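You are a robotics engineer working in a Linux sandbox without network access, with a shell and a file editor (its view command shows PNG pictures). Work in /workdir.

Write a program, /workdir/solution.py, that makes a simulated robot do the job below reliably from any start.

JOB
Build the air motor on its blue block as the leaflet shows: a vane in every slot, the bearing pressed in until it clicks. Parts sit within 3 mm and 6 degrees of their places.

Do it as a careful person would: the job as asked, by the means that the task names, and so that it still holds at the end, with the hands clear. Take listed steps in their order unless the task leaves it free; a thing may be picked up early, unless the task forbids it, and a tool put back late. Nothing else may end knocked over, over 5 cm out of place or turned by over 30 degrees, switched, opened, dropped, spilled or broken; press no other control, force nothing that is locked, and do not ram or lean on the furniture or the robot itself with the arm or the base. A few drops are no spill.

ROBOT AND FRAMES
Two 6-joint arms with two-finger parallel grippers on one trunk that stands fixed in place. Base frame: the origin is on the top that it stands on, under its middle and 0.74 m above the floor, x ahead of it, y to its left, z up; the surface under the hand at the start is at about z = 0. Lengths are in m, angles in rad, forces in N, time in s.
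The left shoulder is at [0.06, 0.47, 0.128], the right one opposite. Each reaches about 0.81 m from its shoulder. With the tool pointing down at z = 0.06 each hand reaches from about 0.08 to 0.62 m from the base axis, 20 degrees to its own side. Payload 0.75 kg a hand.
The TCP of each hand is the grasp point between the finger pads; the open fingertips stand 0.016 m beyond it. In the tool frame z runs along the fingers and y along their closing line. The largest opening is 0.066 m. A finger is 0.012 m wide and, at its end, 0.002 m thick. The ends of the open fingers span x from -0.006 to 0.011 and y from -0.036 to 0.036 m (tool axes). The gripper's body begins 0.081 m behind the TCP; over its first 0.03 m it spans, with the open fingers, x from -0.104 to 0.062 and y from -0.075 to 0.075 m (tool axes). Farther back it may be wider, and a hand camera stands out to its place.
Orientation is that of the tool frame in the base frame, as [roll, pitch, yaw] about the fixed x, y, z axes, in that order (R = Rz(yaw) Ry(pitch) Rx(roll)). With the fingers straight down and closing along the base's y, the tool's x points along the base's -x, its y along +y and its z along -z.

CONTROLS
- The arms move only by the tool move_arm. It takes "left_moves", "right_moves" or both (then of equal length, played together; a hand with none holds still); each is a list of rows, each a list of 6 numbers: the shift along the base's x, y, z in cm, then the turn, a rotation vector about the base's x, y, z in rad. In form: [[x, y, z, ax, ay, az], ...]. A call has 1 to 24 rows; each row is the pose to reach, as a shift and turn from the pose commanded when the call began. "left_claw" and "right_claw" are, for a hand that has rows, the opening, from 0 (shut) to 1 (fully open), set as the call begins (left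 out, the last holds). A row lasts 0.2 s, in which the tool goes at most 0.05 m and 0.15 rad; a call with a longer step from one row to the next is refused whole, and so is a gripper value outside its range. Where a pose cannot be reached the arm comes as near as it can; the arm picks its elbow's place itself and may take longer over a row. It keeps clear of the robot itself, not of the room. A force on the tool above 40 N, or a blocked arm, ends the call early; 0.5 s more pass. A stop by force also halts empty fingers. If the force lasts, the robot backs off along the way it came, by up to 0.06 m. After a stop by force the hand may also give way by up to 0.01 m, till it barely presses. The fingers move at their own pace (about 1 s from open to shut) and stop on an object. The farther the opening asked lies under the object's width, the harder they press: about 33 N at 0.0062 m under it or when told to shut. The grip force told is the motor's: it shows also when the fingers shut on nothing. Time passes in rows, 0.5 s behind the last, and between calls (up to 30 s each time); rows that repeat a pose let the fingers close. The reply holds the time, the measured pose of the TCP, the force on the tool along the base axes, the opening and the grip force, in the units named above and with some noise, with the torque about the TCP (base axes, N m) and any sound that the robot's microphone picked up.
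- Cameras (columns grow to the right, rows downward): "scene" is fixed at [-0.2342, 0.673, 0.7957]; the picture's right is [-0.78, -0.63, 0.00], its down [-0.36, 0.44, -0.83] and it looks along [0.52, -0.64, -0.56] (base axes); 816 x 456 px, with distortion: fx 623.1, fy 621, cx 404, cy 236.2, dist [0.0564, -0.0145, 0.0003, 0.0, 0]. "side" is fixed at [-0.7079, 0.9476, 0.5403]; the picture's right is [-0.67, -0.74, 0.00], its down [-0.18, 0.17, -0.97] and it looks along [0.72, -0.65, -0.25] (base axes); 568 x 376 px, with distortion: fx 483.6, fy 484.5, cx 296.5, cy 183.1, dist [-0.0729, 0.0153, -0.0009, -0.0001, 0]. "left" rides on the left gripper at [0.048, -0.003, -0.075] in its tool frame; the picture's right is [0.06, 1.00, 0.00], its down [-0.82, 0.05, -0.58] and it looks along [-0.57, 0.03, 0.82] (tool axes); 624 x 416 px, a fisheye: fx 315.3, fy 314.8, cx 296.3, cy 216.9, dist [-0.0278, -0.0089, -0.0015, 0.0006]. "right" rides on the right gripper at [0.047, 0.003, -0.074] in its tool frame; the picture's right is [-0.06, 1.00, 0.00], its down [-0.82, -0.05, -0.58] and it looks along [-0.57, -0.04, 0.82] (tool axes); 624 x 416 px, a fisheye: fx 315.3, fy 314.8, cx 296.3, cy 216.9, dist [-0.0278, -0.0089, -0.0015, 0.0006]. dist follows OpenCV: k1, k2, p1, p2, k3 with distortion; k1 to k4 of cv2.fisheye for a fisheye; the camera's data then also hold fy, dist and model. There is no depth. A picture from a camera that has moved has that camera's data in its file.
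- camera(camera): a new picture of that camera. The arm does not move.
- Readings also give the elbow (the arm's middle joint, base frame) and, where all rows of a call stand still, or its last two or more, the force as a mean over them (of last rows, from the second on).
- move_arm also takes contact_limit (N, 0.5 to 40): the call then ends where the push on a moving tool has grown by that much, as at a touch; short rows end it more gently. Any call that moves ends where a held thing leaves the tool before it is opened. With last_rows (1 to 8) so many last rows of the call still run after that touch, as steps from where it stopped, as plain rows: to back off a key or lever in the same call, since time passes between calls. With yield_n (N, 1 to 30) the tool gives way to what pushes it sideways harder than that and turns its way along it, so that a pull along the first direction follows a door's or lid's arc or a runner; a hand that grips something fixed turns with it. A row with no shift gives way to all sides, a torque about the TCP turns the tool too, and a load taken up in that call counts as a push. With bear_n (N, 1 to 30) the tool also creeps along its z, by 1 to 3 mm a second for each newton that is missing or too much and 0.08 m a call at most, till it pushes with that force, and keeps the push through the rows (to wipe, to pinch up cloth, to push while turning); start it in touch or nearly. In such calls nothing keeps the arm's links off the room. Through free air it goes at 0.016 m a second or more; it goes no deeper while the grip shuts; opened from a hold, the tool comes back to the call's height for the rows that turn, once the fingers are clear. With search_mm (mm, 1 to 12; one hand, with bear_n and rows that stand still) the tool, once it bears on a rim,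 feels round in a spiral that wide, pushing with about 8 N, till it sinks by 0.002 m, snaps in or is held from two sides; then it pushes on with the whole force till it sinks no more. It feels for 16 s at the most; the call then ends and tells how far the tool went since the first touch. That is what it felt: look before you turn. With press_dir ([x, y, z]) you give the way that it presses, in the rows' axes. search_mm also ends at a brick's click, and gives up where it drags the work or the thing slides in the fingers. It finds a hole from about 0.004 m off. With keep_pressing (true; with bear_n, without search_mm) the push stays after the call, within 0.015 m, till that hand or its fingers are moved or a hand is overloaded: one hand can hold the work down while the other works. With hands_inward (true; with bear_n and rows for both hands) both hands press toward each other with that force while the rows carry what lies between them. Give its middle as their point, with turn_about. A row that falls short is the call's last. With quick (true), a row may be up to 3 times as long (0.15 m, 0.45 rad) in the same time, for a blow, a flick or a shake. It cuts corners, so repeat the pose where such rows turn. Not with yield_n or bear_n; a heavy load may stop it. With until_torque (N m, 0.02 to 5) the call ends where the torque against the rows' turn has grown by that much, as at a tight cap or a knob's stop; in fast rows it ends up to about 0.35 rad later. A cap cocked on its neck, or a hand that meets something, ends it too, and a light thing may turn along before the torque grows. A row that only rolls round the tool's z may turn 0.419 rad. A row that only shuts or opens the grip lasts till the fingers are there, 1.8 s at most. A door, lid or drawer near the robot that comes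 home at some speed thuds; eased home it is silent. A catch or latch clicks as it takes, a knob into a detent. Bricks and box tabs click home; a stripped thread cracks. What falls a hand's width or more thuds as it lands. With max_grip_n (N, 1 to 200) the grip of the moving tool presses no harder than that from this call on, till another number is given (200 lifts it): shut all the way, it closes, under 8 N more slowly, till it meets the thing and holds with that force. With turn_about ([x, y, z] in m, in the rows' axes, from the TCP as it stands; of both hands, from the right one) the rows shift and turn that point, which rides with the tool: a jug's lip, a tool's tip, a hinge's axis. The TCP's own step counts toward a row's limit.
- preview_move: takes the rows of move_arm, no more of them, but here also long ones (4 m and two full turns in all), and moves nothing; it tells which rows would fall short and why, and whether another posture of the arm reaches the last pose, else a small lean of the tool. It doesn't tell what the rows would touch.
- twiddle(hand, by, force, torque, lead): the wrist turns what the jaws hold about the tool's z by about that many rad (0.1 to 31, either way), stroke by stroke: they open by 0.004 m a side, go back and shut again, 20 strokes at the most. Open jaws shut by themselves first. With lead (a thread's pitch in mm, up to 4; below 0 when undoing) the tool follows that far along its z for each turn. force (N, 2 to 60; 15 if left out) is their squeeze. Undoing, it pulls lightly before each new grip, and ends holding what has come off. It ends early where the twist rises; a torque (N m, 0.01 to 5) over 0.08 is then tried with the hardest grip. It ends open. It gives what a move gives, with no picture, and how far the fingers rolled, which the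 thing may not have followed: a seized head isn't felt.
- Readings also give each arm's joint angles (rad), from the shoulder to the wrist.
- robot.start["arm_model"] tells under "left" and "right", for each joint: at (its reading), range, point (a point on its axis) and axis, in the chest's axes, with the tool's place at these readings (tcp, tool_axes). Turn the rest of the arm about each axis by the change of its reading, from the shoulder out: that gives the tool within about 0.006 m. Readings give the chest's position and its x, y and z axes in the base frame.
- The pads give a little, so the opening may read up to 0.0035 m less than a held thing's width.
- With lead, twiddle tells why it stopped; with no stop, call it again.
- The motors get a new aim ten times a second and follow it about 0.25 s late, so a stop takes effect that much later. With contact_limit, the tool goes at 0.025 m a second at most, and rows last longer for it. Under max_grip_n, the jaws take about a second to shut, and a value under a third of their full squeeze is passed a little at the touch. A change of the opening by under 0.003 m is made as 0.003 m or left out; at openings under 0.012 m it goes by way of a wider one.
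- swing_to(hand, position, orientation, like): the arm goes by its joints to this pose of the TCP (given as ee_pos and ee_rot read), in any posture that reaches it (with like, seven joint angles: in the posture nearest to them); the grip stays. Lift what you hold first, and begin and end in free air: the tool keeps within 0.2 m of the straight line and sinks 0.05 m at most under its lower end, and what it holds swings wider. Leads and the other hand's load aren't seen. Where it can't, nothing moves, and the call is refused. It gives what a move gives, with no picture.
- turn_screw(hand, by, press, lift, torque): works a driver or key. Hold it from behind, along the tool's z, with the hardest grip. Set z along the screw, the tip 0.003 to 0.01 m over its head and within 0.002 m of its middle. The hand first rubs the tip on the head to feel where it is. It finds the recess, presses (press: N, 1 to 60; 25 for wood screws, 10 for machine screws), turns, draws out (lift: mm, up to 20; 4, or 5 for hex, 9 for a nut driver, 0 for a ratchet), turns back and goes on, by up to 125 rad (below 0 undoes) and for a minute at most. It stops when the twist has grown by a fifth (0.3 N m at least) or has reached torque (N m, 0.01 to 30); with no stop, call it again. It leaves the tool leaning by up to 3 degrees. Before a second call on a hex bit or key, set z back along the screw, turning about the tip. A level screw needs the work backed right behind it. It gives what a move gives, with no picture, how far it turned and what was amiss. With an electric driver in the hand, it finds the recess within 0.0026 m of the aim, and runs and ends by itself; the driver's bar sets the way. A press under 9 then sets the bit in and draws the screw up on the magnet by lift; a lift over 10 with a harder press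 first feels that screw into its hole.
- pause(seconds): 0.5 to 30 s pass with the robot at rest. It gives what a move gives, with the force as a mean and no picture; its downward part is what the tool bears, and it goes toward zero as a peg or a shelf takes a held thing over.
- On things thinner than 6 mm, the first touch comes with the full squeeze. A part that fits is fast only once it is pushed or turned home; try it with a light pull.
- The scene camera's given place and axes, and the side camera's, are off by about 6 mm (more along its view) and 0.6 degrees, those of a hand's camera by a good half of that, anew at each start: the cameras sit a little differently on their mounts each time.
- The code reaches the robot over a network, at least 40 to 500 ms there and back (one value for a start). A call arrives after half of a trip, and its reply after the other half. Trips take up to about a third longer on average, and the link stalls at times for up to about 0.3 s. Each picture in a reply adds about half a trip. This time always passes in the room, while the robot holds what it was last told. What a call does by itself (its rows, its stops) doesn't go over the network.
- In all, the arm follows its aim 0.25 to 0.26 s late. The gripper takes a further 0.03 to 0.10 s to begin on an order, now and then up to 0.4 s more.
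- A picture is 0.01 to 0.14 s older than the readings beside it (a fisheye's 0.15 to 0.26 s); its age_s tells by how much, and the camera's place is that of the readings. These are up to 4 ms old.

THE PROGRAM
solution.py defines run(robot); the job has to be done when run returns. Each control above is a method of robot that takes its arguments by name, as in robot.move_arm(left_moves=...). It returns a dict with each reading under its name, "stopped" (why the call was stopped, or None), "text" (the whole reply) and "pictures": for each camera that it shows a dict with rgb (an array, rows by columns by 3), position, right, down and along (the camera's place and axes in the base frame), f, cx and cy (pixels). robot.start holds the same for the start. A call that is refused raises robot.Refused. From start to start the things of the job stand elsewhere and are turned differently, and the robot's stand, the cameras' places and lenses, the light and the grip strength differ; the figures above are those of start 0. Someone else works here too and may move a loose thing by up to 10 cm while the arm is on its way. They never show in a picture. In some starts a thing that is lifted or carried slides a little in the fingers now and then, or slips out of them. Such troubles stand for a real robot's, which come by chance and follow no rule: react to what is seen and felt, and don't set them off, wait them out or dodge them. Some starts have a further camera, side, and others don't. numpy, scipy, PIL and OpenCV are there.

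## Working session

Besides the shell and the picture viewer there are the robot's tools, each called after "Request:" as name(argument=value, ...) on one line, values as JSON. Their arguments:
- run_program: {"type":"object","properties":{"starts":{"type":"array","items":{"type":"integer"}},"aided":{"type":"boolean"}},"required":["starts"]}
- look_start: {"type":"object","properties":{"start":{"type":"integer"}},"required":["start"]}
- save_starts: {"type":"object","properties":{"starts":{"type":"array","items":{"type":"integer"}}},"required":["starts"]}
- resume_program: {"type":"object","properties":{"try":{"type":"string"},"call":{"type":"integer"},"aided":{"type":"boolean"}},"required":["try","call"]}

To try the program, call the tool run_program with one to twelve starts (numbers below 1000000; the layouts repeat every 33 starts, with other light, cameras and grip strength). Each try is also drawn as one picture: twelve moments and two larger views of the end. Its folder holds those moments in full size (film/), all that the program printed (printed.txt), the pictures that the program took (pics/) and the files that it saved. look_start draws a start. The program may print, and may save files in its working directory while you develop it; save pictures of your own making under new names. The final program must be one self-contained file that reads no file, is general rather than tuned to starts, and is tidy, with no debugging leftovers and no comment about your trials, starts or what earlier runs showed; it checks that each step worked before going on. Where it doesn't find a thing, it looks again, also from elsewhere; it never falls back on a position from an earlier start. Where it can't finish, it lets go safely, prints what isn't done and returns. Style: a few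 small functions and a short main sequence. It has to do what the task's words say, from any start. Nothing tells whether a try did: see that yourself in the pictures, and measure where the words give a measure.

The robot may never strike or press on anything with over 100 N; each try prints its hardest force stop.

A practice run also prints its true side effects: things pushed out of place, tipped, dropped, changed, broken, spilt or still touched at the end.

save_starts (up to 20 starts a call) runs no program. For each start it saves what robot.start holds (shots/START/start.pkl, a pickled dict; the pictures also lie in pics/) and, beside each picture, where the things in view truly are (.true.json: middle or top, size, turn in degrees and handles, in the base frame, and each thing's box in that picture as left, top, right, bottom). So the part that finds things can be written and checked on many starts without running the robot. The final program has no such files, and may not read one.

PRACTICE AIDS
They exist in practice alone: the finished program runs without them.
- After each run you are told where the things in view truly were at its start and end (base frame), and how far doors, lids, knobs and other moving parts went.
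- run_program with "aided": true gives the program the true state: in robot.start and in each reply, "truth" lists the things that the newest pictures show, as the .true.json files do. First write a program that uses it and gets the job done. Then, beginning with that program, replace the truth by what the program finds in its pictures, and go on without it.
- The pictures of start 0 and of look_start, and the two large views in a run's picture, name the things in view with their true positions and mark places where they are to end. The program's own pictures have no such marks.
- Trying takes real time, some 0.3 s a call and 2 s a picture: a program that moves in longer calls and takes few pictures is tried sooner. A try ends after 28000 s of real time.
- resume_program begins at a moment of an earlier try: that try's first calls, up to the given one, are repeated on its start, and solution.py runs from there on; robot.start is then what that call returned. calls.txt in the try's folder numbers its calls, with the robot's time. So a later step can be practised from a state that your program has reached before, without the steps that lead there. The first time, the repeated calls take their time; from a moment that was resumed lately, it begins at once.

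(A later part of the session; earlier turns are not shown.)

```bash
cd /workdir; cat src/e_finding.py
```

```text
# ---------------------------------------------------------------- finding things

TABLE = np.array([(-0.2, -0.62), (0.68, 0.4)])
OUTLOOKS = ((0.22, -0.46), (0.37, -0.47), (0.48, -0.33), (0.28, -0.3), (0.11, -0.31), (0.07, -0.18), (0.3, -0.14),
            (0.14, -0.08), (0.11, 0.31), (0.26, 0.29), (0.36, 0.18), (0.3, 0.05), (0.14, 0.17), (-0.06, 0.09))
LEAFLET_BLUES = {0.94: '000000000', 0.81: '000000000', 0.68: '242111100', 0.58: '142212121',
                 0.44: '000000000', 0.29: '000012332', 0.17: '121013332', 0.03: '000000000'}
VIEWS = ((0.17, 0, 0), (0.13, 0, 0.4), (0.12, 0.8, 0), (0.12, -0.8, 0), (0.1, 0.3, -0.2), (0.1, -0.3, 0.2))


def search(picture, thing, area, count=3):
    """The best places (score, pose) for a thing's pattern in an area of the table."""
    pattern, step = np.vstack(thing.pattern), thing.step
    rim = int(np.linalg.norm(pattern[:, :2], axis=1).max() / step) + 2
    xs, ys = [np.arange(low - rim * step, high + rim * step, step) for low, high in np.transpose(area)]
    kinds, kind_of = np.unique(pattern[:, [2, 6, 7, 8]], axis=0, return_inverse=True)
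    falls = []
    for z, *colour in kinds:
        uv = picture.pixels(apply(inverse(picture.eye), np.stack(np.meshgrid(xs, ys, z, indexing='ij'), -1)[:, :, 0]))
        plan = cv2.GaussianBlur(picture.sample(np.log(picture.rgb + 12) @ np.float32(colour), uv), (0, 0), 0.8)
        fall = -np.array(np.gradient(plan)) * cv2.erode(picture.sample(picture.mask, uv), np.ones((5, 5)))
        falls.append(fall / (np.hypot(*fall) + 0.025))
    best = np.full((len(xs) - 2 * rim, len(ys) - 2 * rim), -1.0)
    best_turn = np.zeros(best.shape)
    for turn in thing.turns:
        score = np.zeros(best.shape, np.float32)
        for (x, y, _, tx, ty, *_), kind in zip(placed(spin(turn), pattern).tolist(), kind_of.ravel()):
            i, j = rim + round(x / step), rim + round(y / step)
            fall = falls[kind][:, i:i + best.shape[0], j:j + best.shape[1]]
            score += ty * fall[0] - tx * fall[1]
        best_turn[score > best] = turn
        best = np.maximum(best, score)
    places = []
    for _ in range(count):
        i, j = np.unravel_index(np.argmax(best), best.shape)
        places.append((best[i, j] / len(pattern), flat(xs[i + rim], ys[j + rim], best_turn[i, j])))
        cv2.circle(best, (int(j), int(i)), int(0.03 / step), -1, -1)
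    return places


def around(point, reach):
    return np.clip(point[:2] + np.array([[-reach], [reach]]), *TABLE)


def turn_anew(picture, thing):
    """Turns a thing so that its mark, if it has one, lies where a spot stands out most from an even surround."""
    if thing.mark:
        middle, radius, step = thing.mark
        turns = np.arange(-0.35, 0.35, step) if thing.held else np.arange(0, TURN - 1e-6, step)
        rings = np.vstack([arc(middle, radius * k, ANY, 12) for k in (0.4, 0.9, 1.5)])
        frame = inverse(picture.eye) @ thing.pose
        uv = picture.pixels(np.array([apply(frame @ spin(turn), rings[:, :3]) for turn in turns]))
        colours = np.log(picture.sample(picture.rgb, uv) + 12)
        unlike = np.abs(colours - np.median(colours[:, 24:], 1, keepdims=True)).sum(-1)
        score = unlike[:, :24].mean(1) - 2 * unlike[:, 24:].mean(1) - 9 * (1 - picture.sample(picture.mask, uv).min(1))
        LASTSCORE[:] = [turns, score]  #D
        if score.max() > 0.15 or not thing.held:
            thing.at = thing.at @ spin(turns[np.argmax(score)])
        thing.cov = thing.cov + np.diag([0, 0, 0, 0, 0, 0.02 ** 2])


def reachable(arm, T):
    q = arm.readings_for(T)
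    return bool(np.all((q > LOWEST + [0.08, 0.08, 0.65, 0.08, 0.08, 0.08]) & (q < HIGHEST - 0.05)))


def look_at(arm, point, distance, yaw=0.0, lean=0.0):
    """Points the hand at a place from a distance, past what it holds, leaning outwards or standing off as far as it must."""
    outward, obstacles = bearing_of(point - arm.shoulder), arm.bench.obstacles()
    past = np.array([0.04, 0.12 * np.sign(arm.shoulder[1]), -0.06]) * len(arm.bench.carried)
    for further in (0, 0.04, 0.09, 0.15):
        for more in np.arange(0, 1.05 - lean, 0.1):
            aimed = pose(point) @ spin(outward) @ pose(turn=(0, -more, 0)) @ pointing_down(yaw, lean)
            T = aimed @ pose(past) @ up(-distance - further)
            if reachable(arm, T) and reachable(arm, up(0.025) @ T) and T[2, 3] > 0.12 \
                    and arm.clearance(arm.readings_for(T), obstacles) > 0.035:
                arm.travel(T)
                return True
    return False


def snapshot(*objects):
    return [(item, dict(vars(item))) for item in objects]


def recall(states):
    for item, state in states:
        vars(item).update(state)


def credit(part, picture, former):
    """How well a held part fits; less for a long slide, and for one that would not show at a slender part's foot."""
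    moved = np.abs(miss(part.at, former)) @ [0, 0, 10, 0.5, 0]
    feet = picture.pixels(apply(inverse(picture.eye) @ part.parent.pose, [part.at[:3, 3], former[:3, 3]]))
    return part.clarity - moved - 0.2 * (part.width < 0.005 and np.linalg.norm(feet[0] - feet[1]) < 1.5)


def best_guess(arm, picture, things, guesses, least, reaches):
    """Fits the things from each guess at the held or else the lowest one's pose; keeps the best fit that beats least."""
    thing, before = things[-1 if things[-1].held else 0], snapshot(arm, picture, *things)
    fits, former = [(least, before)], thing.at
    for at in guesses:
        if max(share for share, _ in fits) < 0.9:
            recall(before)
            thing.at = at
            thing.doubt(1 if thing.held else 2)
            arm.look(picture, things, reaches)
            turn_anew(picture, thing)
            arm.look(picture, things, NEAR)
            fits.append((credit(thing, picture, former) if thing.held else thing.share, snapshot(arm, picture, *things)))
    if len(fits) > 1 and (least < 0.9 or not thing.held): print(' guesses', thing.name, [round(f[0], 2) for f in fits])  #D
    best = max(fits, key=first)[1]
    recall(best)
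    return best is not before


def facing(thing, at, yaw):
    """A pose or, for a thing that looks alike from both ends, its half turn if that is nearer to a yaw."""
    return at @ spin(np.pi * (thing.turns[-1] < np.pi and abs(wrap(yaw_of(at) - yaw)) > np.pi / 2))


def clear_view(arm):
    """A new picture, masked where the hand holds something."""
    picture = arm.picture()
    for part in arm.bench.carried:
        picture.blank(part.points)
    return picture


def spot(arm, thing, reach):
    """Seeks a loose thing in a new picture, within reach of where it was."""
    picture, yaw = clear_view(arm), yaw_of(thing.at)
    places = [at for score, at in search(picture, thing, around(thing.at[:3, 3], reach)) if score > 0.25]
    guesses = [guess for at in places for guess in (facing(thing, at, yaw), flat(*at[:2, 3], yaw))]
    if any(np.linalg.norm((at - thing.at)[:2, 3]) < 0.02 for at in places):
        guesses.append(thing.at)
    before = thing.at  #D
    found = best_guess(arm, picture, arm.bench.stack if thing is arm.bench.block else [thing], guesses, 0.6, NEAR)
    print(' spot', thing.name, found, thing.seen, thing.fitting, (thing.at - before)[:2, 3] * 1e3, off_truth(thing))  #D
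    return found


def look_for(bench, thing, distance, reach, yaw=0.0):
    """Looks for a loose thing where it was; the long vane holder is to lie across the picture, so that both ends show."""
    point, arm = apply(thing.pose, [0, 0, 0.03]), bench.nearest(thing.pose[:3, 3])
    across = wrap(yaw_of(thing.pose) + np.pi / 2 - bearing_of(point - arm.shoulder), np.pi)
    return look_at(arm, point, distance, yaw + across * (thing is bench.holder)) and spot(arm, thing, reach)


def locate(bench, thing):
    """Finds a loose thing anew: from close by, from further off if it is not there, and at last on the whole table."""
    for distance, reach, yaw in ((0.1, 0.04, 0), (0.22, 0.13, 0), (0.2, 0.13, 1)) if thing.known else ():
        if look_for(bench, thing, distance, reach, yaw) and (reach < 0.1 or look_for(bench, thing, 0.1, 0.02)):
            return
    survey(bench, [thing])


def outlook(bench, point, yaw):
    arm = bench.nearest(point)
    return [(point, clear_view(arm))] if look_at(arm, point, 0.28, yaw, -0.15) else []


def seek(bench, thing, views, yaw):
    """Checks the likeliest places in the views from close by."""
    places, tried = [], []
    for point, picture in views:
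        for other in bench.things:
            if other.known and other.parent is None and other not in bench.stack[:-2]:
                picture.blank(other.points)
        places += search(picture, thing, around(point, 0.27))
    print('seek', thing.name, [(int(s * 100), near_truth(thing, at)) for s, at in sorted(places, key=lambda place: -place[0])[:5]])  #D
    for _, at in sorted(places, key=lambda place: -place[0]):
        if len(tried) < 4 and all(np.linalg.norm((at - other)[:2, 3]) > 0.02 for other in tried):
            tried.append(at)
            if look_for(bench, thing.put(None, facing(thing, at, yaw), LYING), 0.1, 0.025):
                return
    thing.put(None, None, LYING)


def survey(bench, things):
    """Looks over the whole table for the things, and once more with the hands turned."""
    before, yaws = snapshot(*things), [yaw_of(thing.pose) if thing.known else 0 for thing in things]
    for thing in things:
        thing.put(None, None, LYING)
    for yaw in (0, 0.9):
        views = [view for x, y in OUTLOOKS for view in outlook(bench, np.array([x, y, 0]), yaw)]
        checkpoint('views%d' % DEV['calls'], dict(bench=bench, views=small(views)))  #D
        for thing, former in zip(things, yaws):
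            if not thing.known:
                seek(bench, thing, views, former)
            for fallen in thing.fallen:
                if not thing.known:
                    seek(bench, fallen, views, former)
                    thing.put(fallen, fallen.laid, np.zeros(6))
        if all(thing.known for thing in things):
            return
    lost = [(thing, state) for thing, state in before if not thing.known]
    recall(lost)
    raise Trouble('the ' + ' and the '.join(thing.name for thing, _ in lost) + ' cannot be found')


def camera_seat(arm, fingers):
    """How the hand's camera sits on its mount, as far as the fingers' outline tells; with the covariance."""
    picture, cov, fits = Picture(arm.robot.start['pictures'][arm.side]), np.diag([3, 3, 6, 6, 6, 6]) ** 2 * 1e-6, []
    for shift in product((0, -0.004, 0.004), (0, -0.004, 0.004), [0]):
        x, after, counts = adjust(picture, [fingers], lambda x: [inverse(arm.mount @ pose(shift + x[:3], x[3:]))], cov, WIDE)
        fits.append((counts[0][1] - 500 * np.linalg.norm(shift), x + [*shift, 0, 0, 0], after))
    print('seat', [round(f[0]) for f in fits], max(fits, key=first)[1] * 1e3)  #D
    return max(fits, key=first)[1:]


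def calibrate(arm, block):
    """Learns the arm's joint offsets and its camera's seat from several views of the block and of the fingers."""
    fingers = Thing('fingers', lambda eye: fingers_outline(arm.opening)).put(arm, np.eye(4), np.zeros(6))
    seat, cov = camera_seat(arm, fingers)
    cov = block_diag(np.diag([20, 4, 15, 30, 30, 60, 2, 8]) ** 2 * 1e-6, cov, np.diag([20, 20, 0.1, 1, 1, 100]) ** 2 * 1e-6)
    arm.errors, good = np.append(np.zeros(8), seat), 0
    for view in VIEWS:
        if not look_at(arm, apply(block.pose, [0, 0, 0.034]), *view):
            continue
        picture = arm.picture(False)
        if not good:
            block.at = search(picture, block, around(block.pose[:3, 3], 0.12))[0][1]
        x, after, counts = adjust(
            picture, [block, fingers],
            lambda x: arm.frames([block, fingers], arm.errors + x[:14], x[20:], np.append(x[14:20], np.zeros(6))),
            block_diag(cov, np.eye(6) * 0.0012 ** 2), WIDE)
        print('calibrate', counts, np.round((arm.errors + x[:14]) * 1e3).astype(int))  #D
        if counts[0][1] > max(60, 0.72 * counts[0][0]):
            arm.errors, block.at, cov, good = arm.errors + x[:14], block.shifted(x[14:20]), after[:20, :20], good + 1
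            picture.eye = arm.eye_at(arm.hand_at(arm.joints + x[20:], arm.errors), arm.errors)
            turn_anew(picture, block)
    return block.put(None, block.at, LYING).at if good > 3 else None


def agree(arms, places):
    """Turns each arm's zero about its shoulder so that both find the block at the same place."""
    swings = [[*np.cross([0, 0, 1], at[:3, 3] - arm.shoulder)[:2], 0.3] for arm, at in zip(arms, places)]
    apart = [*(places[1] - places[0])[:2, 3], 0.3 * wrap(yaw_of(inverse(places[0]) @ places[1]), np.pi), 0, 0]
    turns = np.linalg.lstsq(np.vstack([np.transpose(swings) * [1, -1], 0.1 * np.eye(2)]), apart, rcond=None)[0]
    for arm, turn in zip(arms, turns):
        arm.errors[0] += turn


def search_leaflet(picture, turn):
    """The best place (likeness, pose) for the leaflet's blue drawings on white paper, if it is turned that way."""
    spots = np.array(list(product(*[np.arange(low, high, 0.01) for low, high in TABLE.T], [0])))
    points = spots[:, None] + apply(spin(turn), leaflet_rows(225, LEAFLET_BLUES, 9)[:, :3])
    uv = picture.pixels(apply(inverse(picture.eye), points))
    blues = picture.sample(cv2.GaussianBlur(np.log(picture.rgb + 12) @ np.float32(BLUE), (0, 0), 6), uv)
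    seen, printed = picture.sample(picture.mask, uv) + 1e-6, np.array(list(''.join(LEAFLET_BLUES.values())), float)
    a, b = [seen * (shade - np.mean(seen * shade, 1)[:, None] / seen.mean(1)[:, None]) for shade in (blues, printed)]
    likeness = np.mean(a * b, 1) / ((a.std(1) + 0.005) * printed.std())
    return likeness.max(), pose(spots[np.argmax(likeness)]) @ spin(turn)


def spot_leaflet(leaflet, picture):
    """Takes the leaflet's place from a picture that shows it clearly; tells whether this one does."""
    likeness, at = max(map(partial(search_leaflet, picture), leaflet.turns), key=first)
    print('leaflet', round(likeness, 2), near_truth(leaflet, at))  #D
    return likeness > 0.68 and leaflet.put(None, at, LYING).known


def find_leaflet(bench):
    """Finds the leaflet from high above, so that the arms keep clear of it."""
    for (x, y), arm in product(((0.42, 0.14), (0.33, 0.1), (0.45, 0.25)), bench.arms):
        point = np.array([x, y * np.sign(arm.shoulder[1]), 0])
        if look_at(arm, point, 0.56, 0, 0.6) and spot_leaflet(bench.leaflet, arm.picture()):
            break
    if not bench.leaflet.known:
        raise Trouble('the leaflet cannot be found')


def overview(bench):
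    """Finds the block and the leaflet roughly with the scene camera, before and after the arms make way."""
    places = []
    for _ in range(2):
        scene = Picture(bench.robot.camera(camera='scene')['pictures']['scene'])
        places += search(scene, bench.block, TABLE)
        bench.block.put(None, max(places, key=first)[1], LYING)
        spot_leaflet(bench.leaflet, scene)
        print('overview', off_truth(bench.block))  #D
        for arm in bench.arms:
            arm.park()
    if not bench.leaflet.known:
        find_leaflet(bench)


def get_bearings(bench):
    """Calibrates both arms on the block, and then measures the block and the leaflet anew."""
    block = bench.block
    arms = sorted(bench.arms, key=lambda arm: -np.linalg.norm(arm.shoulder - block.pose[:3, 3]))
    places = [calibrate(arm, block) for arm in arms]
    if any(at is None for at in places):
        survey(bench, [block])
        raise Trouble('the block cannot be measured')
    agree(arms, places)
    block.mark = None
    locate(bench, block)
    find_leaflet(bench)
    print('leaflet', off_truth(bench.leaflet))  #D


def find_parts(bench):
    survey(bench, [thing for thing in bench.loose if not thing.known])
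```

```bash
cd /workdir; sed -n 1,400p src/f_steps.py
```

```text
# ---------------------------------------------------------------- planning

def strain(arm, T, obstacles, openings=(0, OPEN)):
    """How awkward it is to work at a hand pose and above it; infinite without reach or room."""
    postures = np.array([arm.readings_for(up(height) @ T) for height in (0, 0.035, 0.07)])
    play = np.minimum(postures - LOWEST, HIGHEST - postures)
    if not np.all(play > 0.04):
        return np.inf
    room = min(arm.clearance(q, obstacles, openings) for q in postures[::2])
    headroom = arm.clearance(arm.above(postures[1], CRUISING), obstacles)
    stretch, twist, lean = np.maximum(1.3 - postures[:, 2], 0), postures[0, [3, 5]], np.pi - tilt_of(T)
    cost = np.mean(0.6 / play) + 2 * stretch @ stretch + 0.05 * twist @ twist + 1.25 * lean ** 2
    cost += sum(np.abs(q - postures[0]).max() < 0.12 for q in arm.mishaps)
    return np.inf if room < 0.001 else cost + 0.002 / room + 0.002 / max(headroom, 0.001)


def seat_strain(arm, part, seat, grip, obstacles):
    """The strain of setting a part on a seat.

    A seat or pin hole off the motor's axis is best looked at from outside. The cylinder's hole belongs nearly between
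    the fingers, where a push on it cannot swing the cylinder.
    """
    outward, T = (seat @ (PIN_HOME if part.mark else np.eye(4)) - arm.bench.block.pose)[:2, 3], seat @ grip
    best = 0.008 if part is arm.bench.cylinder else np.linalg.norm(outward)
    askew = abs(outward @ T[:2, 0] - best) * (np.linalg.norm(outward) < 0.03)
    return strain(arm, T, obstacles, (part.width, part.width + 0.012)) + 50 * askew


def stood_up(T, angle):
    """The pose of a rotor that lay at T and is raised by an angle, with its short end just over the table."""
    T = T @ up(0.034) @ pose(turn=(0, -angle, 0)) @ up(-0.034)
    return up(0.001 - apply(T, [(0.02, 0, 0.0123), (0.005, 0, 0)])[:, 2].min()) @ T


def ways(bench, part, start, seats):
    """The ways (cost, arm, grip, seat's number) to move a part from the start to one of the seats."""
    obstacles, slender = bench.obstacles(part), 0 < part.width < 0.005
    starts, leans, sides = [start], np.arange(0.15 if slender else -0.3, 0.91, 0.15), part.sides
    if part.lying:
        leans, sides = np.arange(-1.1, 1.11, 0.1), sides[::12]
        if part is bench.rotor and tilt_of(seats[0]) < 1:
            starts += [stood_up(start, angle) for angle in (np.pi / 4, np.pi / 2)]
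    for arm, lean, side in product(bench.arms, leans, sides):
        grip = up(part.hold + 0.003 * abs(lean)) @ side @ pointing_down(0, lean) @ inverse(TIPS)
        cost = max(strain(arm, T @ grip, obstacles, (part.width, part.opening)) for T in starts)
        for k, seat in enumerate(seats if cost < np.inf else []):
            yield cost + seat_strain(arm, part, seat, grip, obstacles), arm, grip, k


def least_cost(bench, part, start, seats):
    return min(map(first, ways(bench, part, start, seats)), default=np.inf)


def handiest(part, seats):
    """The number of the seat on which a held part is set most easily, or else which it gets nearest to."""
    cost = partial(seat_strain, part.parent, part, grip=inverse(part.at), obstacles=part.parent.bench.obstacles())
    return np.argmin([sum(min(cost(up(short) @ seat), 100) for short in (0, 0.005, 0.012)) for seat in seats])


def plan(bench, part, seats):
    """The arm and the grip with which a part is moved most easily."""
    for cost, arm, grip, _ in sorted(ways(bench, part, part.pose, seats), key=first):
        if cost < np.inf and arm.admits(part.pose @ grip):
            print('plan', part.name, arm.side, round(cost, 2), 'lean', round(np.pi - tilt_of(grip), 2), arm.readings_for(part.pose @ grip), arm.readings_for(seats[_] @ grip))  #D
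            return arm, grip
    raise OutOfReach(f'the {part.name} is out of reach')


def free_spot(part, arm, like):
    """A pose on the table with room for a part, in easy reach of an arm and turned towards it like the given pose."""
    spots = np.array(list(product(np.arange(0.1, 0.5, 0.01), np.arange(-0.4, 0.41, 0.01))))
    costs = 5 * np.maximum(0.075 - KDTree(arm.bench.obstacles(part)[:, :2]).query(spots)[0], 0)
    for shoulder in (arm.shoulder, arm.bench.nearest(part.pose[:3, 3]).shoulder):
        costs += (np.linalg.norm(spots - shoulder[:2], axis=1) - 0.36) ** 2
    best = spots[np.argmin(costs)]
    return flat(*best, yaw_of(like) + bearing_of(best - arm.shoulder[:2]) - bearing_of(like[:3, 3] - arm.shoulder))


# ---------------------------------------------------------------- keeping things in sight

SLIDES = ((0, 0), (0.006, 0), (0.012, 0), (0, 0.15), (0, -0.15), (0, 0.33), (0, -0.33))
LEANS = 0.02 * np.arange(-10, 11)


def miss(now, wanted):
    """Sideways and upward distance, tilt and turn between two poses of a thing."""
    d = inverse(wanted) @ now
    return np.array([*d[:3, 3], tilt_of(d), yaw_of(d)])


def alike(seat, other):
    return np.all(np.abs(miss(seat, other)) < [0.0006, 0.0005, 0.0012, 0.02, 0.02])


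def slid(part, turns=(0,)):
    """The poses that a held part may have slid, swung or turned to."""
    return [part.shifted([0, 0, 0, 0, swing, 0]) @ flat(0, 0, turn, -slide) for slide, swing in SLIDES for turn in turns]


def look_around(arm, picture, things):
    """Measures things that may stand a little off their place."""
    base, former, fits = things[0], things[0].at, []
    for thing in things:
        thing.doubt(3 if thing is base else 0 if thing.found or thing.held else 1)
    for x, y in product(range(-15, 16, 5), repeat=2):
        base.at = flat(x * MM, y * MM, 0) @ former
        arm.fit(picture, things, WIDE[2:])
        fits.append((sum(thing.fitting for thing in things) - np.hypot(x, y), base.at))
    base.at = max(fits, key=first)[1]
    return arm.look(picture, things, WIDE[2:])


def showing(picture, frame):
    """How well the pin shows at a pose in the camera's frame: its top, and the pixels of its sides less those missing."""
    outline = pin_outline(inverse(frame)[:3, 3] / MM)
    found, _, seen, strength = picture.edges(placed(frame, outline), 3)
    uv, top, brass = picture.pixels(apply(frame, outline[:, :3])), outline[:, 2] > 0.0675, outline[:, 2] > 0.0205
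    fits = seen * strength * np.exp(-np.sum((found - uv) ** 2, 1) / 12)
    return 12 * fits[top].mean() + np.linalg.norm(np.ptp(uv[brass], axis=0)) * (fits[brass & ~top].mean() - 0.5)


def find_lean(pin, sights, levels):
    """Measures a pin that may lean any way in its hole, with its foot near one of the levels.

    Each sight is a picture with the pose, in its camera's frame, of what the pin stands in.
    """
    def score(at):
        return sum(showing(picture, frame @ at) for picture, frame in sights) - 300 * abs(at - pin.at)[2, 3] - 20 * tilt_of(at)

    hole = (PIN_HOME if pin.parent.name == 'block' else PIN_PLACE)[:2, 3]
    guesses = [pose((*hole, level + 0.006), lean) @ flat(0, 0, yaw_of(pin.at), -0.006)
               for level, *lean in product(levels, LEANS, LEANS, [0])]
    pin.put(pin.parent, max(guesses, key=score), STANDING * [1, 1, len(levels), 1, 1, 1])
    for picture, frame in sights:
        x, pin.cov, counts = adjust(picture, [pin], lambda x: [frame @ pin.shifted(x)], pin.cov, (3, 2.5, 2.5))
        pin.at, pin.seen, pin.fitting = pin.shifted(x), pin.seen + counts[0][0], pin.fitting + counts[0][1]
    return pin.share > 0.5


def track(arm, things):
    """Measures things that are about where they were; allows for more if they do not fit."""
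    picture = arm.picture()
    for part in arm.bench.carried:
        if not arm.holds(part):
            raise Trouble(f'the {part.name} has slipped from the fingers')
    standing = [thing for thing in things if not thing.held]
    for thing in standing:
        thing.doubt(0.2)
    if arm.look(picture, things, NEAR):
        return picture
    pin = arm.bench.pin
    if standing[-1] is pin and arm.look(picture, [pin.parent], NEAR):
        if find_lean(pin, [(picture, inverse(picture.eye) @ pin.parent.pose)], [pin.at[2, 3]]):
            return picture
    if look_around(arm, picture, things):
        return picture
    print('lost sight', [(t.name, t.seen, t.fitting) for t in things])  #D
    raise Trouble('the ' + ' and the '.join(thing.name for thing in standing if not thing.found) + ' cannot be seen')


def measure_held(arm, things, turns=(0,), former=()):
    """Measures how the last of the things sits in the fingers; it may have slid, or sit in one of its former seats."""
    part, picture = things[-1], track(arm, things)
    if part.mark:
        turn_anew(picture, part)
        arm.look(picture, things, NEAR)
    best_guess(arm, picture, things, [*former, *slid(part, turns)], part.clarity + 0.08, WIDE[1:])
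    if not part.found:
        raise Trouble(f'the {part.name} cannot be seen in the fingers')


def check_held(arm, picture, things):
    """Makes sure that the last of the things still sits in the fingers as it was measured."""
    part, seat, before = things[-1], things[-1].at, snapshot(arm, *things)
    best_guess(arm, picture, things, slid(part), part.clarity + 0.35, WIDE[1:])
    steady = part.found and alike(part.at, seat)
    recall(before)
    if not steady:
        raise Slid(f'the {part.name} has slid in the fingers')


def side_views(arm, T, thing):
    """Hand poses at the height and turn of T from which the camera sees a thing's top past the fingers, the easier first."""
    top, eye = apply(thing.pose, [0, 0, thing.height]), arm.eye_at(T, arm.errors)[:3, 3]
    rays = [T[:3, :3] @ [-0.21, side, 1] for side in (0.4, -0.4)]
    for nearer in np.outer([0, 0.04, 0.08], (arm.shoulder - top) * [1, 1, 0]):
        views = [pose(nearer + top - eye - ray * (top - eye)[2] / ray[2]) @ T for ray in rays]
        strains = [strain(arm, view, arm.bench.obstacles()) for view in views]
        if min(strains) < np.inf:
            return [views[k] for k in np.argsort(strains) if strains[k] < np.inf]
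    return [T]


# ---------------------------------------------------------------- handling

NUDGES = np.array([(0, 0), (0, 0), (0.7, 0), (-0.7, 0), (0, 0.6), (0, -0.6), (1.4, 0), (-1.4, 0)])


def settle(arm, things, wanted, point, tolerance):
    """Looks and comes down anew till the hand is at wanted(); the tolerance holds for a frame that rides with it."""
    for k in range(8):
        picture = track(arm, things)
        if things[-1].held:
            check_held(arm, picture, things)
        off = miss(arm.pose @ point(), wanted() @ point())
        print(' settle', things[-1].name, np.round(off * 1e3, 1), [(t.seen, t.fitting) for t in things])  #D
        if np.all(np.abs(off) < np.array(tolerance) * MM * (1 + 0.05 * k ** 2 + 0.1 * k)):
            return
        arm.learn(np.clip(1 / (k + 0.15), 0.3, 1))
        arm.approach(wanted())
    raise Trouble('the hand does not settle')


def reach_for(arm, part, grip):
    """Brings the open fingers down round a part."""
    things = [thing for thing in (part.parent, None if part.lying else part) if thing]
    things = arm.bench.stack if part in arm.bench.stack else things
    clear = part.points[:, 2].max() - (part.pose @ grip @ TIPS)[2, 3] + 0.01
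    arm.grip(part.opening)
    arm.travel(up(clear + 0.012) @ part.pose @ grip)
    settle(arm, things, lambda: up(clear) @ part.pose @ grip, lambda: inverse(grip) @ up(part.hold), (1, 1, 3, 20, 20))
    for height in (0.006, 0):
        arm.learn(GENTLY)
        arm.straight(up(height) @ part.pose @ grip)
    track(arm, things)
    print(' round', miss(arm.pose @ inverse(grip) @ up(part.hold), part.pose @ up(part.hold)) * 1e3, [(t.seen, t.fitting) for t in things])  #D


def grasp(arm, part, grip):
    reach_for(arm, part, grip)
    arm.grip(0)
    print(' width', arm.opening, arm.reply[arm.side + '_grip_force'])  #D
    if not arm.holds(part):
        raise Trouble(f'the fingers missed the {part.name}')


def take_hold(bench, part, goal):
    """Grips a thing so that it can be moved to the goal without lifting it; returns the arm and the grip."""
    arm, grip = plan(bench, part, [goal])
    grasp(arm, part, grip)
    return arm, inverse(part.pose) @ arm.pose


def stand_up(arm, part):
    """Raises a lying rotor by its shaft while the table bears its other end."""
    start = part.pose
    for angles in np.linspace(0, np.pi / 2, 20).reshape(4, 5):
        arm.learn(GENTLY)
        arm.follow([arm.readings_for(stood_up(start, angle) @ inverse(part.at)) for angle in angles])
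        print(' stand', miss(part.pose, stood_up(start, angles[-1])) * 1e3, arm.reply[arm.side + '_ft_force'], arm.opening, held_truth(part))  #D


def draw_vane(arm, vane):
    """Sets a gripped vane upright in its slot and draws it out; if the holder comes along, it is lowered back."""
    holder, slot = arm.bench.holder, VANE_PLACES[arm.bench.vanes.index(vane)]
    upright = holder.pose @ slot @ inverse(vane.at)
    arm.learn(GENTLY)
    arm.straight(up(0.002) @ upright)
    arm.rise(0.038)
    holder.doubt(1)
    arm.fit(arm.picture(), [holder], NEAR)
    print(' holder stays', round(holder.share, 2))  #D
    if holder.share < 0.3 and arm.holds(vane):
        arm.straight(upright)
        vane.put(holder, slot, STANDING)
        raise Trouble('a vane sticks in the holder')


def pick(arm, part, grip):
    """Lifts a part out; the closing fingers draw it to their middle."""
    grasp(arm, part, grip)
    lying, off = part.lying, inverse(TIPS) @ inverse(arm.pose) @ part.pose @ grip @ TIPS
    rolls = part.name != 'vane' and not lying
    seat = TIPS @ pose(off[:3, 3] * [1, 0, 1], turn_of(off) * [0, 1, rolls]) @ inverse(grip @ TIPS)
    part.put(arm, seat, SLIDING * [0.5, 0.5, 0.2, 0.5, 0.3, 0.5])
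    if lying and part is arm.bench.rotor:
        stand_up(arm, part)
    if part.name == 'vane':
        draw_vane(arm, part)
    else:
        arm.rise(0.075 if part in arm.bench.stack else 0.04)
    arm.bench.stack = [thing for thing in arm.bench.stack if thing is not part]
    if not (lying and part.mark):
        measure_held(arm, [part], SLOTS / 6 if lying else (0,))
    print(' held', part.seen, part.fitting, miss(part.at, seat) * 1e3, held_truth(part))  #D


def peek(arm, part, place):
    """From beside the motor, measures how the part sits in the fingers, till two views agree on it.

    For the cylinder, it also measures from both sides how the pin leans.
    """
    bench, seats = arm.bench, [part.at]
    if part is bench.cylinder:
        bench.pin.put(bench.block, bench.pin.at, STANDING)
    views = side_views(arm, place @ inverse(part.at), bench.stack[-1])
    for view in views + [up(0.012) @ view for view in views]:
        arm.travel(view)
        part.doubt(0.2)
        measure_held(arm, bench.stack + [part], former=seats[:-1])
        print(' peek', part.name, part.seen, part.fitting, miss(part.at, seats[-1]) * 1e3, held_truth(part), (bench.pin.seen, bench.pin.fitting, apply(bench.pin.at, [0, 0, .068]) * 1e3) if part.mark else '')  #D
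        if len(seats) == len(views) if part is bench.cylinder else any(alike(part.at, seat) for seat in seats):
            break
        seats.append(part.at)
    part.put(arm, part.at, np.zeros(6))


def lower(arm, things, place, stops, enough):
    """Lowers the last of the things from stop to stop, taking aim at each; fails if it is held up or swings too early."""
    part, free = things[-1], arm.push
    for height in [*stops, stops[-1], stops[-1]]:
        arm.learn(GENTLY)
        arm.straight(place(height) @ inverse(part.at), 0.002)
        track(arm, things)
        short = miss(part.pose, place(height))[2]
        print(' lower', part.name, round(height * 1e3, 1), np.round(miss(part.pose, place(height)) * 1e3, 1), np.round(arm.push - free, 1), [(t.seen, t.fitting) for t in things], held_truth(part))  #D
        held_up = arm.push - free > 6 and short > 0.001 or part.drums and not part.found and height > 0.002
        if held_up or height == stops[-1] and height + short < enough:
            break
    return height + short < enough


def lead_in(bench, part, level):
    """How a part whose bottom is at a level is held off its way.

    The rotor enters on the bore's wide side; the cylinder leans like the pin till its hole has caught it.
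    """
    if part is bench.rotor:
        return pose((0, -0.002 * np.clip((level - 0.042) / 0.016, 0, 1), 0))
    top, foot = apply(bench.pin.at, [0, 0, bench.pin.height]), apply(PIN_HOME, [0, 0, 0.012])
    share = np.clip((level - top[2] + 0.016) / 0.009, 0, 1) * (part is bench.cylinder)
    return pose(foot, share * np.cross([0, 0, 1], top - foot) / (top - foot)[2]) @ pose(-foot)


def insert(arm, part, parent, homes, stops, tolerance):
    """Takes aim at the first stop and lowers the part through the others; draws back and aims anew where it sticks.

    A part that seems to slide while the hand takes aim is measured anew, twice at most. Returns the home that it went to.
    """
    bench, stops, misses = arm.bench, np.array(stops) * MM, 0
    seats = [up(max(stops[-1], 0)) @ parent.pose @ home for home in homes]
    stack_top = max(thing.pose[2, 3] + thing.height for thing in bench.stack)
    things = [thing for thing in bench.stack if not (part.mark and thing is bench.pin)] + [part]

    def place(height):
        nudge = pose([*(NUDGES[misses % len(NUDGES)] @ arm.pose[:2, :2].T * MM), 0])
        return nudge @ parent.pose @ lead_in(bench, part, home[2, 3] + height) @ up(height) @ home

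    home = homes[handiest(part, seats)]
    for tries in range(len(NUDGES)):
        peek(arm, part, place(max(stops[0] + 0.02, stack_top + 0.02 - (parent.pose @ home)[2, 3])))
        home = homes[handiest(part, seats)]
        arm.travel(place(stops[0] + 0.01) @ inverse(part.at))
        with suppress(Slid):
            watched = things if tries < misses + 2 else things[:-1]
            settle(arm, watched, lambda: place(stops[0]) @ inverse(part.at), lambda: part.at, tolerance)
            if lower(arm, things, place, stops[1:], max(stops[-1], 0) + tolerance[2] * MM):
                return home
            misses += 1
        print(' AGAIN')  #D
        arm.rise(stops[0] + 0.015 - miss(part.pose, place(0))[2])
    raise Trouble(f'the {part.name} does not go in')


def push_home(arm, things, goal, most):
    """Pushes the hand straight down till it stalls at goal(), with up to most newtons.

    Tells the height that it got to, and whether it was pushed aside.
    """
    lag, load, height = arm.lag, 0, (arm.pose - goal())[2, 3]
    for _ in range(32):
        arm.learn(0.6)
        arm.straight(up(height - 0.0012) @ goal(), 0.002, load=load)
        track(arm, things)
        before, height = height, (arm.pose - goal())[2, 3]
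        print(' push', load, (apply(arm.pose, TIPS[:3, 3]) - apply(goal(), TIPS[:3, 3])) * 1e3, turn_of(arm.pose @ inverse(goal())) * 1e3, arm.reply[arm.side + '_ft_force'], np.round((arm.lag - lag) * 1e3), [m for m in in_motor() if 'pin' in m])  #D
        load += 2.5 * (before - height < 0.0007)
        aside = np.linalg.norm((arm.pose - goal())[:2, 3]) > 0.003
        if aside or load > most or height < -0.003 or height < 0.001 and before - height < 0.0004 and load > 7:
            break
    arm.lag = lag
    for _ in range(2 if aside else 5):
        arm.straight(up(height) @ goal())
        track(arm, things)
        arm.learn(0.6)
        print(' eased', (apply(arm.pose, TIPS[:3, 3]) - apply(goal(), TIPS[:3, 3])) * 1e3, turn_of(arm.pose @ inverse(goal())) * 1e3, arm.reply[arm.side + '_ft_force'], [m for m in in_motor() if 'pin' in m])  #D
        if np.linalg.norm((arm.pose - goal())[:2, 3]) < 0.0007:
            break
    return height, aside


def sink(arm, part, grip, height):
    """Takes a part on down from a height as far as the fingers have room, so that it falls the least."""
    way = [arm.readings_for(up(level) @ part.pose @ grip) for level in np.arange(height, 0, -0.0012)]
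    room = partial(arm.clearance, obstacles=arm.bench.obstacles(part), openings=(part.width, part.width + 0.012))
    arm.learn(GENTLY)
    arm.follow(list(takewhile(lambda q: room(q) > 0.0015, way)))
    print(' sunk', miss(arm.pose @ inverse(grip), part.pose) * 1e3, round(yaw_of(part.at) - bearing_of(part.at[:3, 3]), 1), round(np.degrees(wrap(bearing_of((part.parent.at @ part.at)[:3, 3]) - np.pi / 2))), round(bearing_of(part.at[:3, 3]) / SIXTH), arm.reply[arm.side + '_ft_force'])  #D
```

```bash
cd /workdir; sed -n 401,770p src/f_steps.py
```

```text
def let_go(arm, part):
    arm.grip(part.width + 0.012)
    arm.rise(0.045)
    arm.grip(OPEN)


def set_down(arm, part, spot):
    arm.travel(up(0.02) @ spot @ inverse(part.at))
    for height in (0.01, 0.003, -0.002, -0.002):
        arm.learn(GENTLY)
        arm.straight(up(height) @ spot @ inverse(part.at), 0.002)
        print(' down', miss(part.pose, spot) * 1e3, arm.push, held_truth(part))  #D
    let_go(arm, part.put(None, spot, LYING))


def carry_to(bench, part, spots):
    """Moves a part to the handiest of some spots on the table."""
    arm, grip = plan(bench, part, spots)
    pick(arm, part, grip)
    set_down(arm, part, spots[handiest(part, spots)])
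    locate(bench, part)


def relay(bench, part, seats):
    """Moves a part to a free spot first, if it can be set on a seat much more easily from there."""
    worth = least_cost(bench, part, part.pose, seats) - (0.7 if part.mark else 1.7)
    options = [[free_spot(part, arm, seat) for seat in seats] for arm in bench.arms if worth > 1]
    costs = [0.2 * least_cost(bench, part, part.pose, spots) + least_cost(bench, part, spots[0], seats) for spots in options]
    print(' relay', part.name, np.array(costs), round(worth, 2), [spots[0][:2, 3] for spots in options])  #D
    if min(costs, default=np.inf) < worth:
        carry_to(bench, part, options[np.argmin(costs)])


def swing_round(bench, part, seats):
    """Turns a lying part on the table if it cannot be stood up as it lies."""
    def turned(angle):
        return part.parent.pose @ spin(angle) @ part.at

    def cost(angle):
        there = turned(angle)
        return 0.3 * abs(angle) + least_cost(bench, part, there, seats) + 0.2 * least_cost(bench, part, part.pose, [there])

    if least_cost(bench, part, part.pose, seats) == np.inf:
        turn = min((0.7, -0.7, 1.4, -1.4, 2.1, -2.1), key=cost)
        print(' swing', turn)  #D
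        arm, grip = take_hold(bench, part, turned(turn))
        arm.follow([arm.readings_for(up(0.001) @ turned(angle) @ grip) for angle in np.linspace(0, turn, 20)])
        part.parent.put(None, part.parent.pose @ spin(turn), LYING)
        let_go(arm, part)
        locate(bench, part.parent)


def set_upright(bench, part):
    """Stands a part that has fallen over on a free spot."""
    spots = [free_spot(part, arm, bench.block.pose @ spin(yaw)) for arm in bench.arms for yaw in ALL_ROUND[::2]]
    swing_round(bench, part, spots)
    carry_to(bench, part, spots)


def draw_out(bench, thing):
    """Slides a thing that stands too close to the robot a little towards the block, past its neighbours."""
    others = KDTree(bench.obstacles(thing)[:, :2])
    shifts = [pose(apply(spin(way), [0.03, 0, 0])) for way in ALL_ROUND]
    goal = min(shifts, key=lambda shift: np.linalg.norm((shift @ thing.pose - bench.block.pose)[:2, 3])
               - 20 * min(others.query(apply(shift, thing.points)[:, :2])[0].min(), 0.012)) @ thing.pose
    arm, grip = take_hold(bench, thing, goal)
    bench.movable.remove(thing)
    arm.straight(up(0.002) @ goal @ grip)
    let_go(arm, thing.put(None, goal, LYING))
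    locate(bench, thing)


def fetch(bench, part, seats):
    if part.lying and (part.mark or least_cost(bench, part, part.pose, seats) == np.inf):
        set_upright(bench, part)
    if part.parent is None:
        relay(bench, part, seats)
    try:
        arm, grip = plan(bench, part, seats)
    except OutOfReach:
        if part.base not in bench.movable:
            raise
        draw_out(bench, part.base)
        arm, grip = plan(bench, part, seats)
    pick(arm, part, grip)


def install(bench, part, parent, homes, stops, tolerance):
    """Moves a part to the handiest of its homes on the parent; returns the arm and the grip that still hold it."""
    locate(bench, bench.block if part.held else part.base)
    if part.held:
        measure_held(part.parent, [part])
    else:
        fetch(bench, part, [up(max(stops[-1], 0) * MM) @ parent.pose @ home for home in homes])
    home = insert(part.parent, part, parent, homes, stops, tolerance)
    arm, grip = part.parent, inverse(part.at)
    part.put(parent, home, LYING * [0.6, 0.6, 5, 1, 1, 1])
    return arm, grip


def confirm(arm, part, proud=0.0):
    """Lets go of a part and checks from two sides that it has stayed where it was set; it may stand a little proud."""
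    let_go(arm, part)
    spread = min(proud or 0.002, 0.003)
    home, part.at = part.at, part.at @ up(spread / 2)
    part.cov[2, 2] += spread ** 2
    if part not in arm.bench.stack:
        arm.bench.stack.append(part)
    track(arm, arm.bench.stack)
    arm.travel(side_views(arm, arm.pose, part)[0])
    track(arm, arm.bench.stack)
    print(' placed', part.name, miss(part.at, home) * 1e3, [(t.seen, t.fitting) for t in arm.bench.stack], in_motor())  #D
    if np.any(np.abs(miss(part.at, home)) > [0.0025, 0.0025, 0.002 + proud, 0.09, 0.09 if part.mark else TURN]):
        raise Trouble(f'the {part.name} does not sit in its place')
    if not proud:
        part.at = up(home[2, 3] - part.at[2, 3]) @ part.at


# ---------------------------------------------------------------- the rotor's slots

STEPS_ROUND = np.array([0, 1, -1, 2, -2, 3, -3])


def find_slots(arm):
    """Measures how the rotor is turned by the six dark slots in its face."""
    rotor, picture, ring = arm.bench.rotor, track(arm, arm.bench.stack), arc((0, 0, 56), 15, ANY, 120)[:, :3]
    light = picture.sample(picture.rgb, picture.pixels(apply(inverse(picture.eye) @ rotor.pose, [ring])))[0] @ STEEL
    print(' slots', np.degrees(np.angle(-light @ np.exp(6j * bearing_of(ring.T))) / 6).round(1), (abs(light @ np.exp(6j * bearing_of(ring.T))) / light.sum()).round(2))  #D
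    rotor.at = rotor.at @ spin(np.angle(-light @ np.exp(6j * bearing_of(ring.T))) / 6)
    rotor.doubt(0.5)
    arm.look(picture, arm.bench.stack)


def turn_rotor(bench, angle):
    """Turns the rotor by its shaft through about the angle, to where the pin stands between two slots."""
    rotor = bench.rotor
    angle -= wrap(yaw_of(rotor.at) + angle, SIXTH)
    arm, grip = take_hold(bench, rotor, rotor.pose @ spin(angle))
    arm.learn(GENTLY)
    arm.follow([arm.readings_for(rotor.pose @ spin(turn) @ grip) for turn in np.linspace(0, angle, 9)])
    print(' turned', round(angle, 2), miss(arm.pose @ inverse(grip), rotor.pose @ spin(angle)) * 1e3, arm.reply[arm.side + '_ft_force'])  #D
    rotor.put(bench.block, rotor.at @ spin(angle), LYING * [0.6, 0.6, 5, 1, 1, 4])
    let_go(arm, rotor)
    find_slots(arm)
    print(' rotor yaw', round(np.degrees(wrap(yaw_of(rotor.at), SIXTH)), 1), in_motor())  #D


def turn_by_slots(bench, steps):
    for _ in range(abs(steps)):
        turn_rotor(bench, np.sign(steps) * SIXTH)


def vane_ends(arm):
    """View by view, how far from the rotor's axis the brown of a vane reaches in each slot; zero if there is none."""
    rotor, radii = arm.bench.rotor, np.arange(0.014, 0.026, 0.0004)
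    for yaw in (None, 0.9, -0.9):
        if yaw is None or look_at(arm, apply(rotor.pose, [0, 0, 0.056]), 0.09, yaw):
            picture = track(arm, arm.bench.stack)
            frame = inverse(picture.eye) @ rotor.pose
            lines = [apply(frame @ flat(0, 0, slot, 0.0545), np.outer(radii, [1, 0, 0])) for slot in SLOTS]
            brown = picture.sample(picture.rgb, picture.pixels(np.array(lines))) @ [1, -1.2, 0]
            print(' ends', np.max(radii * (brown > max(9, 0.5 * brown.max())), 1) * 1e3 - 5.5, brown.max().round(), in_motor()[-1])  #D
            yield np.max(radii * (brown > max(9, 0.5 * brown.max())), 1)


def bring_slot_round(bench, vane, homes):
    """Turns the rotor till a free home is in reach, best the way round that leaves the first vanes near the pin."""
    seats = [up(0.029) @ bench.rotor.pose @ home for home in VANE_HOMES]
    costs = np.full(len(seats), np.inf)
    for cost, _, _, k in ways(bench, vane, vane.pose, seats):
        costs[k] = min(costs[k], cost)
    print(' slot costs', costs, homes)  #D
    way = 1 if apply(inverse(bench.block.pose), bench.nearest(bench.holder.pose[:3, 3]).shoulder)[0] < 0 else -1
    turn_by_slots(bench, min(way * STEPS_ROUND, key=lambda steps: np.roll(costs, -2 * steps)[homes].min() > costs.min() + 4))


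def farthest_end(ends, bearings, steps):
    """How far the vanes will reach after some sixths of a turn: they creep outwards, but not past the bore's wall."""
    for k in range(1, abs(steps) + 1):
        ends = np.minimum(ends + 0.0009, 0.0235 - 0.003 * np.sin(bearings + np.sign(steps) * k * SIXTH))
    return ends.max()


# ---------------------------------------------------------------- the steps of the leaflet

# A vane goes in leaning outwards, with its foot at the slot's bottom: the fingers then get down past the shaft.
VANE_HOMES = [spin(slot) @ pose((0.0137, 0, 0.011), (0, 0.05, 0)) @ spin(half) for slot in SLOTS for half in (0, np.pi)]


def set_pin(bench):
    """Starts the pin in its tight hole, as far as the grip on it allows; one that stands askew is taken anew."""
    pin, block = bench.pin, bench.block
    if pin.parent is block:
        arm, grip = take_hold(bench, pin, pin.pose)
    else:
        homes = [PIN_HOME @ spin(yaw) for yaw in ALL_ROUND[::2]]
        arm, grip = install(bench, pin, block, homes, (20, 12.4), (0.5, 0.5, 2.8, 20, 100))
    home = PIN_HOME @ spin(yaw_of(pin.at))
    height, aside = push_home(arm, [block], lambda: block.pose @ home @ grip, 10)
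    if aside or height > 0.013:
        pin.put(arm, inverse(grip), SLIDING)
        raise Trouble('the pin does not enter its hole')
    pin.put(block, up(max(height, 0)) @ home, STANDING)
    confirm(arm, pin, max(0.008 - height, 0.0005))


def set_cylinder(bench):
    top = (bench.pin.at[2, 3] + bench.pin.height - 0.031) / MM
    stops = (*(top + np.array([6.5, -2, -7, -11, -16, -24])), 22, 9, 2, -3)
    arm, _ = install(bench, bench.cylinder, bench.block, [up(0.031)], stops, (0.4, 0.4, 2, 15, 10))
    bench.pin.put(bench.block, up(bench.pin.at[2, 3] - PIN_HOME[2, 3]) @ PIN_HOME, STANDING / 4)
    confirm(arm, bench.cylinder)


def press_pin(bench):
    """Pushes the pin to the bottom of its hole with the shut fingertips, now that the cylinder guides it."""
    pin = bench.pin
    pin.width, pin.hold, pin.opening = 0, pin.height + 0.004, 0
    locate(bench, bench.block)
    arm, grip = plan(bench, pin, [pin.pose])
    grip = pose([*(0.0015 * grip[:2, 0]), pin.height] - apply(grip @ TIPS, [0.0035, 0, 0.004])) @ grip
    for tolerance in (0.0012, 0.0018, 0.0025):
        reach_for(arm, pin, up(0.002) @ grip)
        height, aside = push_home(arm, [bench.block, bench.cylinder], lambda: bench.block.pose @ PIN_HOME @ grip, 30)
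        arm.rise(0.045)
        print(' pressed pin', np.inf if aside else height, in_motor())  #D
        if abs(height + 0.0004) < tolerance and not aside:
            pin.put(bench.block, PIN_HOME, STANDING / 4).play = LYING / 4
            return arm.grip(OPEN)
        pin.put(bench.block, up(np.median([0, height + 0.002, (pin.at - PIN_HOME)[2, 3]])) @ PIN_HOME, STANDING / 4)
    raise Trouble('the pin does not go home')


def set_rotor(bench):
    rotor = bench.rotor
    homes = [flat(0, 0, yaw, 0.0203) for yaw in (ALL_ROUND if rotor.lying or rotor.held else SLOTS)]
    arm, _ = install(bench, rotor, bench.block, homes, (60, 49, 40, 28, 19, 13, 8, 2, -3), (1, 1, 6, 20, 20))
    confirm(arm, rotor)


def square_rotor(bench):
    """Turns the rotor so that the pin stands between two slots."""
    locate(bench, bench.block)
    find_slots(bench.active)
    if abs(wrap(yaw_of(bench.rotor.at), SIXTH)) > 0.06:
        turn_rotor(bench, 0)


def set_vane(bench):
    vane = next(vane for vane in bench.vanes if vane.parent is not bench.rotor)
    taken = [other.at for other in bench.vanes if other.parent is bench.rotor]
    free = [k for k, home in enumerate(VANE_HOMES) if all(np.linalg.norm((at - home)[:2, 3]) > 0.008 for at in taken)]
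    if not vane.known:
        raise Trouble('a vane has missed its slot')
    if not vane.held:
        bring_slot_round(bench, vane, free)
    arm, grip = install(bench, vane, bench.rotor, [VANE_HOMES[k] for k in free], (49, 41, 34, 29), (0.7, 0.45, 3, 20, 20))
    vane.at = pose(-0.045 * vane.at[:3, 3] * [1, 1, 0]) @ vane.at
    sink(arm, vane, grip, 0.029)
    if DEV['step'] % 2 == 0: arm.grip(0, 1.5); print(' soft', arm.opening, arm.reply[arm.side + '_grip_force'])  #D
    arm.picture(); print(' before', [t for t in in_motor()[-1] if t[0] > 54])  #D
    let_go(arm, vane)
    if not any(ends[round(bearing_of(vane.at[:3, 3]) / SIXTH)] for ends in vane_ends(arm)):
        vane.put(None, None, LYING)
        raise Trouble('a vane has missed its slot')


def check_vanes(bench):
    """Looks for a vane in every slot; one that has crept far out is turned to where the wall pushes it back."""
    locate(bench, bench.block)
    views = np.array(list(vane_ends(bench.active)))
    if not views.any(0).all():
        raise Trouble('a slot is empty')
    reach = partial(farthest_end, np.where(views > 0, views, 1).min(0), yaw_of(bench.rotor.at) + SLOTS)
    turn_by_slots(bench, min(STEPS_ROUND, key=lambda steps: max(reach(steps) + 0.0003 * abs(steps), 0.0221)))
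    square_rotor(bench)


def set_plate(bench):
    to_pin = apply(bench.pin.at, [0, 0, bench.pin.height]) + apply(bench.cylinder.at, PIN_HOME[:3, 3])
    home = flat(0, 0, np.clip(bearing_of(to_pin) - np.pi / 2, -0.03, 0.03), 0.0753)
    arm, _ = install(bench, bench.plate, bench.block, [home], (32, 28.5, 23, 16, 11, 7, 3, -3), (0.7, 0.7, 2.5, 15, 10))
    confirm(arm, bench.plate)


def set_bearing(bench):
    homes = [flat(0, 0, yaw, 0.085) for yaw in ALL_ROUND[::2]]
    arm, _ = install(bench, bench.bearing, bench.block, homes, (22, 13, 7, 3), (0.6, 0.6, 3, 20, 100))
    confirm(arm, bench.bearing, 0.004)


def press_bearing(bench):
    """Presses the bearing down with the fingertips astride the shaft, harder each time, till it snaps in."""
    rotor = bench.rotor
    rotor.hold, rotor.opening = 0.081, 0.019
    locate(bench, bench.block)
    arm, grip = plan(bench, rotor, [rotor.pose])
    reach_for(arm, rotor, grip)
    for force in (6, 12, 18, 24, 30):
        arm.send([arm.command] * 10, bear_n=force, press_dir=[0, 0, -1])
        print(' press', force, miss(arm.pose @ inverse(grip), rotor.pose) * 1e3, arm.reply[arm.side + '_ft_force'], arm.reply.get('heard'))  #D
        if re.search('snap|click', str(arm.reply.get('heard'))):
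            return let_go(arm, rotor)
    raise Trouble('the bearing does not click')


# ---------------------------------------------------------------- the job

STEPS = (overview, get_bearings, find_parts, set_pin, set_cylinder, press_pin, set_rotor, square_rotor, *[set_vane] * 6,
         check_vanes, set_plate, set_bearing, press_bearing)
MISHAPS = (Trouble, ValueError, LookupError, cv2.error)


def back_off(bench):
    """After a mishap, lifts the hands clear; what has slipped out is to be sought below the hand."""
    for part in bench.carried:
        if not part.parent.holds(part):
            part.put(None, flat(*part.pose[:2, 3], 0), LYING)
    for arm in bench.arms:
        if not bench.carried:
            arm.grip(arm.opening + 0.012)
        if arm.pose[2, 3] < 0.15:
            arm.mishaps.append(arm.joints)
            with suppress(Trouble):
                arm.rise(0.07)
        if not bench.carried:
            arm.grip(OPEN)


def put_away(parts):
    for part in parts:
        with suppress(Trouble):
            set_down(part.parent, part, free_spot(part, part.parent, part.pose))


def attempt(bench, step):
    """Tries a step four times; for the third try, a loose part that is still in a hand is put down and taken anew."""
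    for tries_left in (3, 2, 1, 0):
        try:
            put_away([part for part in bench.carried if part in bench.loose and tries_left == 1])
            return step(bench)
        except MISHAPS as trouble:  #D
            print('TROUBLE', step.__name__, trouble); film(bench)  #D
            back_off(bench)  #D
            if not tries_left or DEV.get('fragile'): raise  #D
        except MISHAPS:
            back_off(bench)
            if not tries_left:
                raise


def run(robot):
    bench = Bench(robot)
    for done, step in enumerate(STEPS):
        try:
            attempt(bench, step)
        except MISHAPS as trouble:
            print(f'Stopped, as {trouble}. Not done:', ', '.join(step.__name__.replace('_', ' ') for step in STEPS[done:]))
            break
    put_away(bench.carried)
    for arm in bench.arms:
        with suppress(Trouble):
            arm.park()
```

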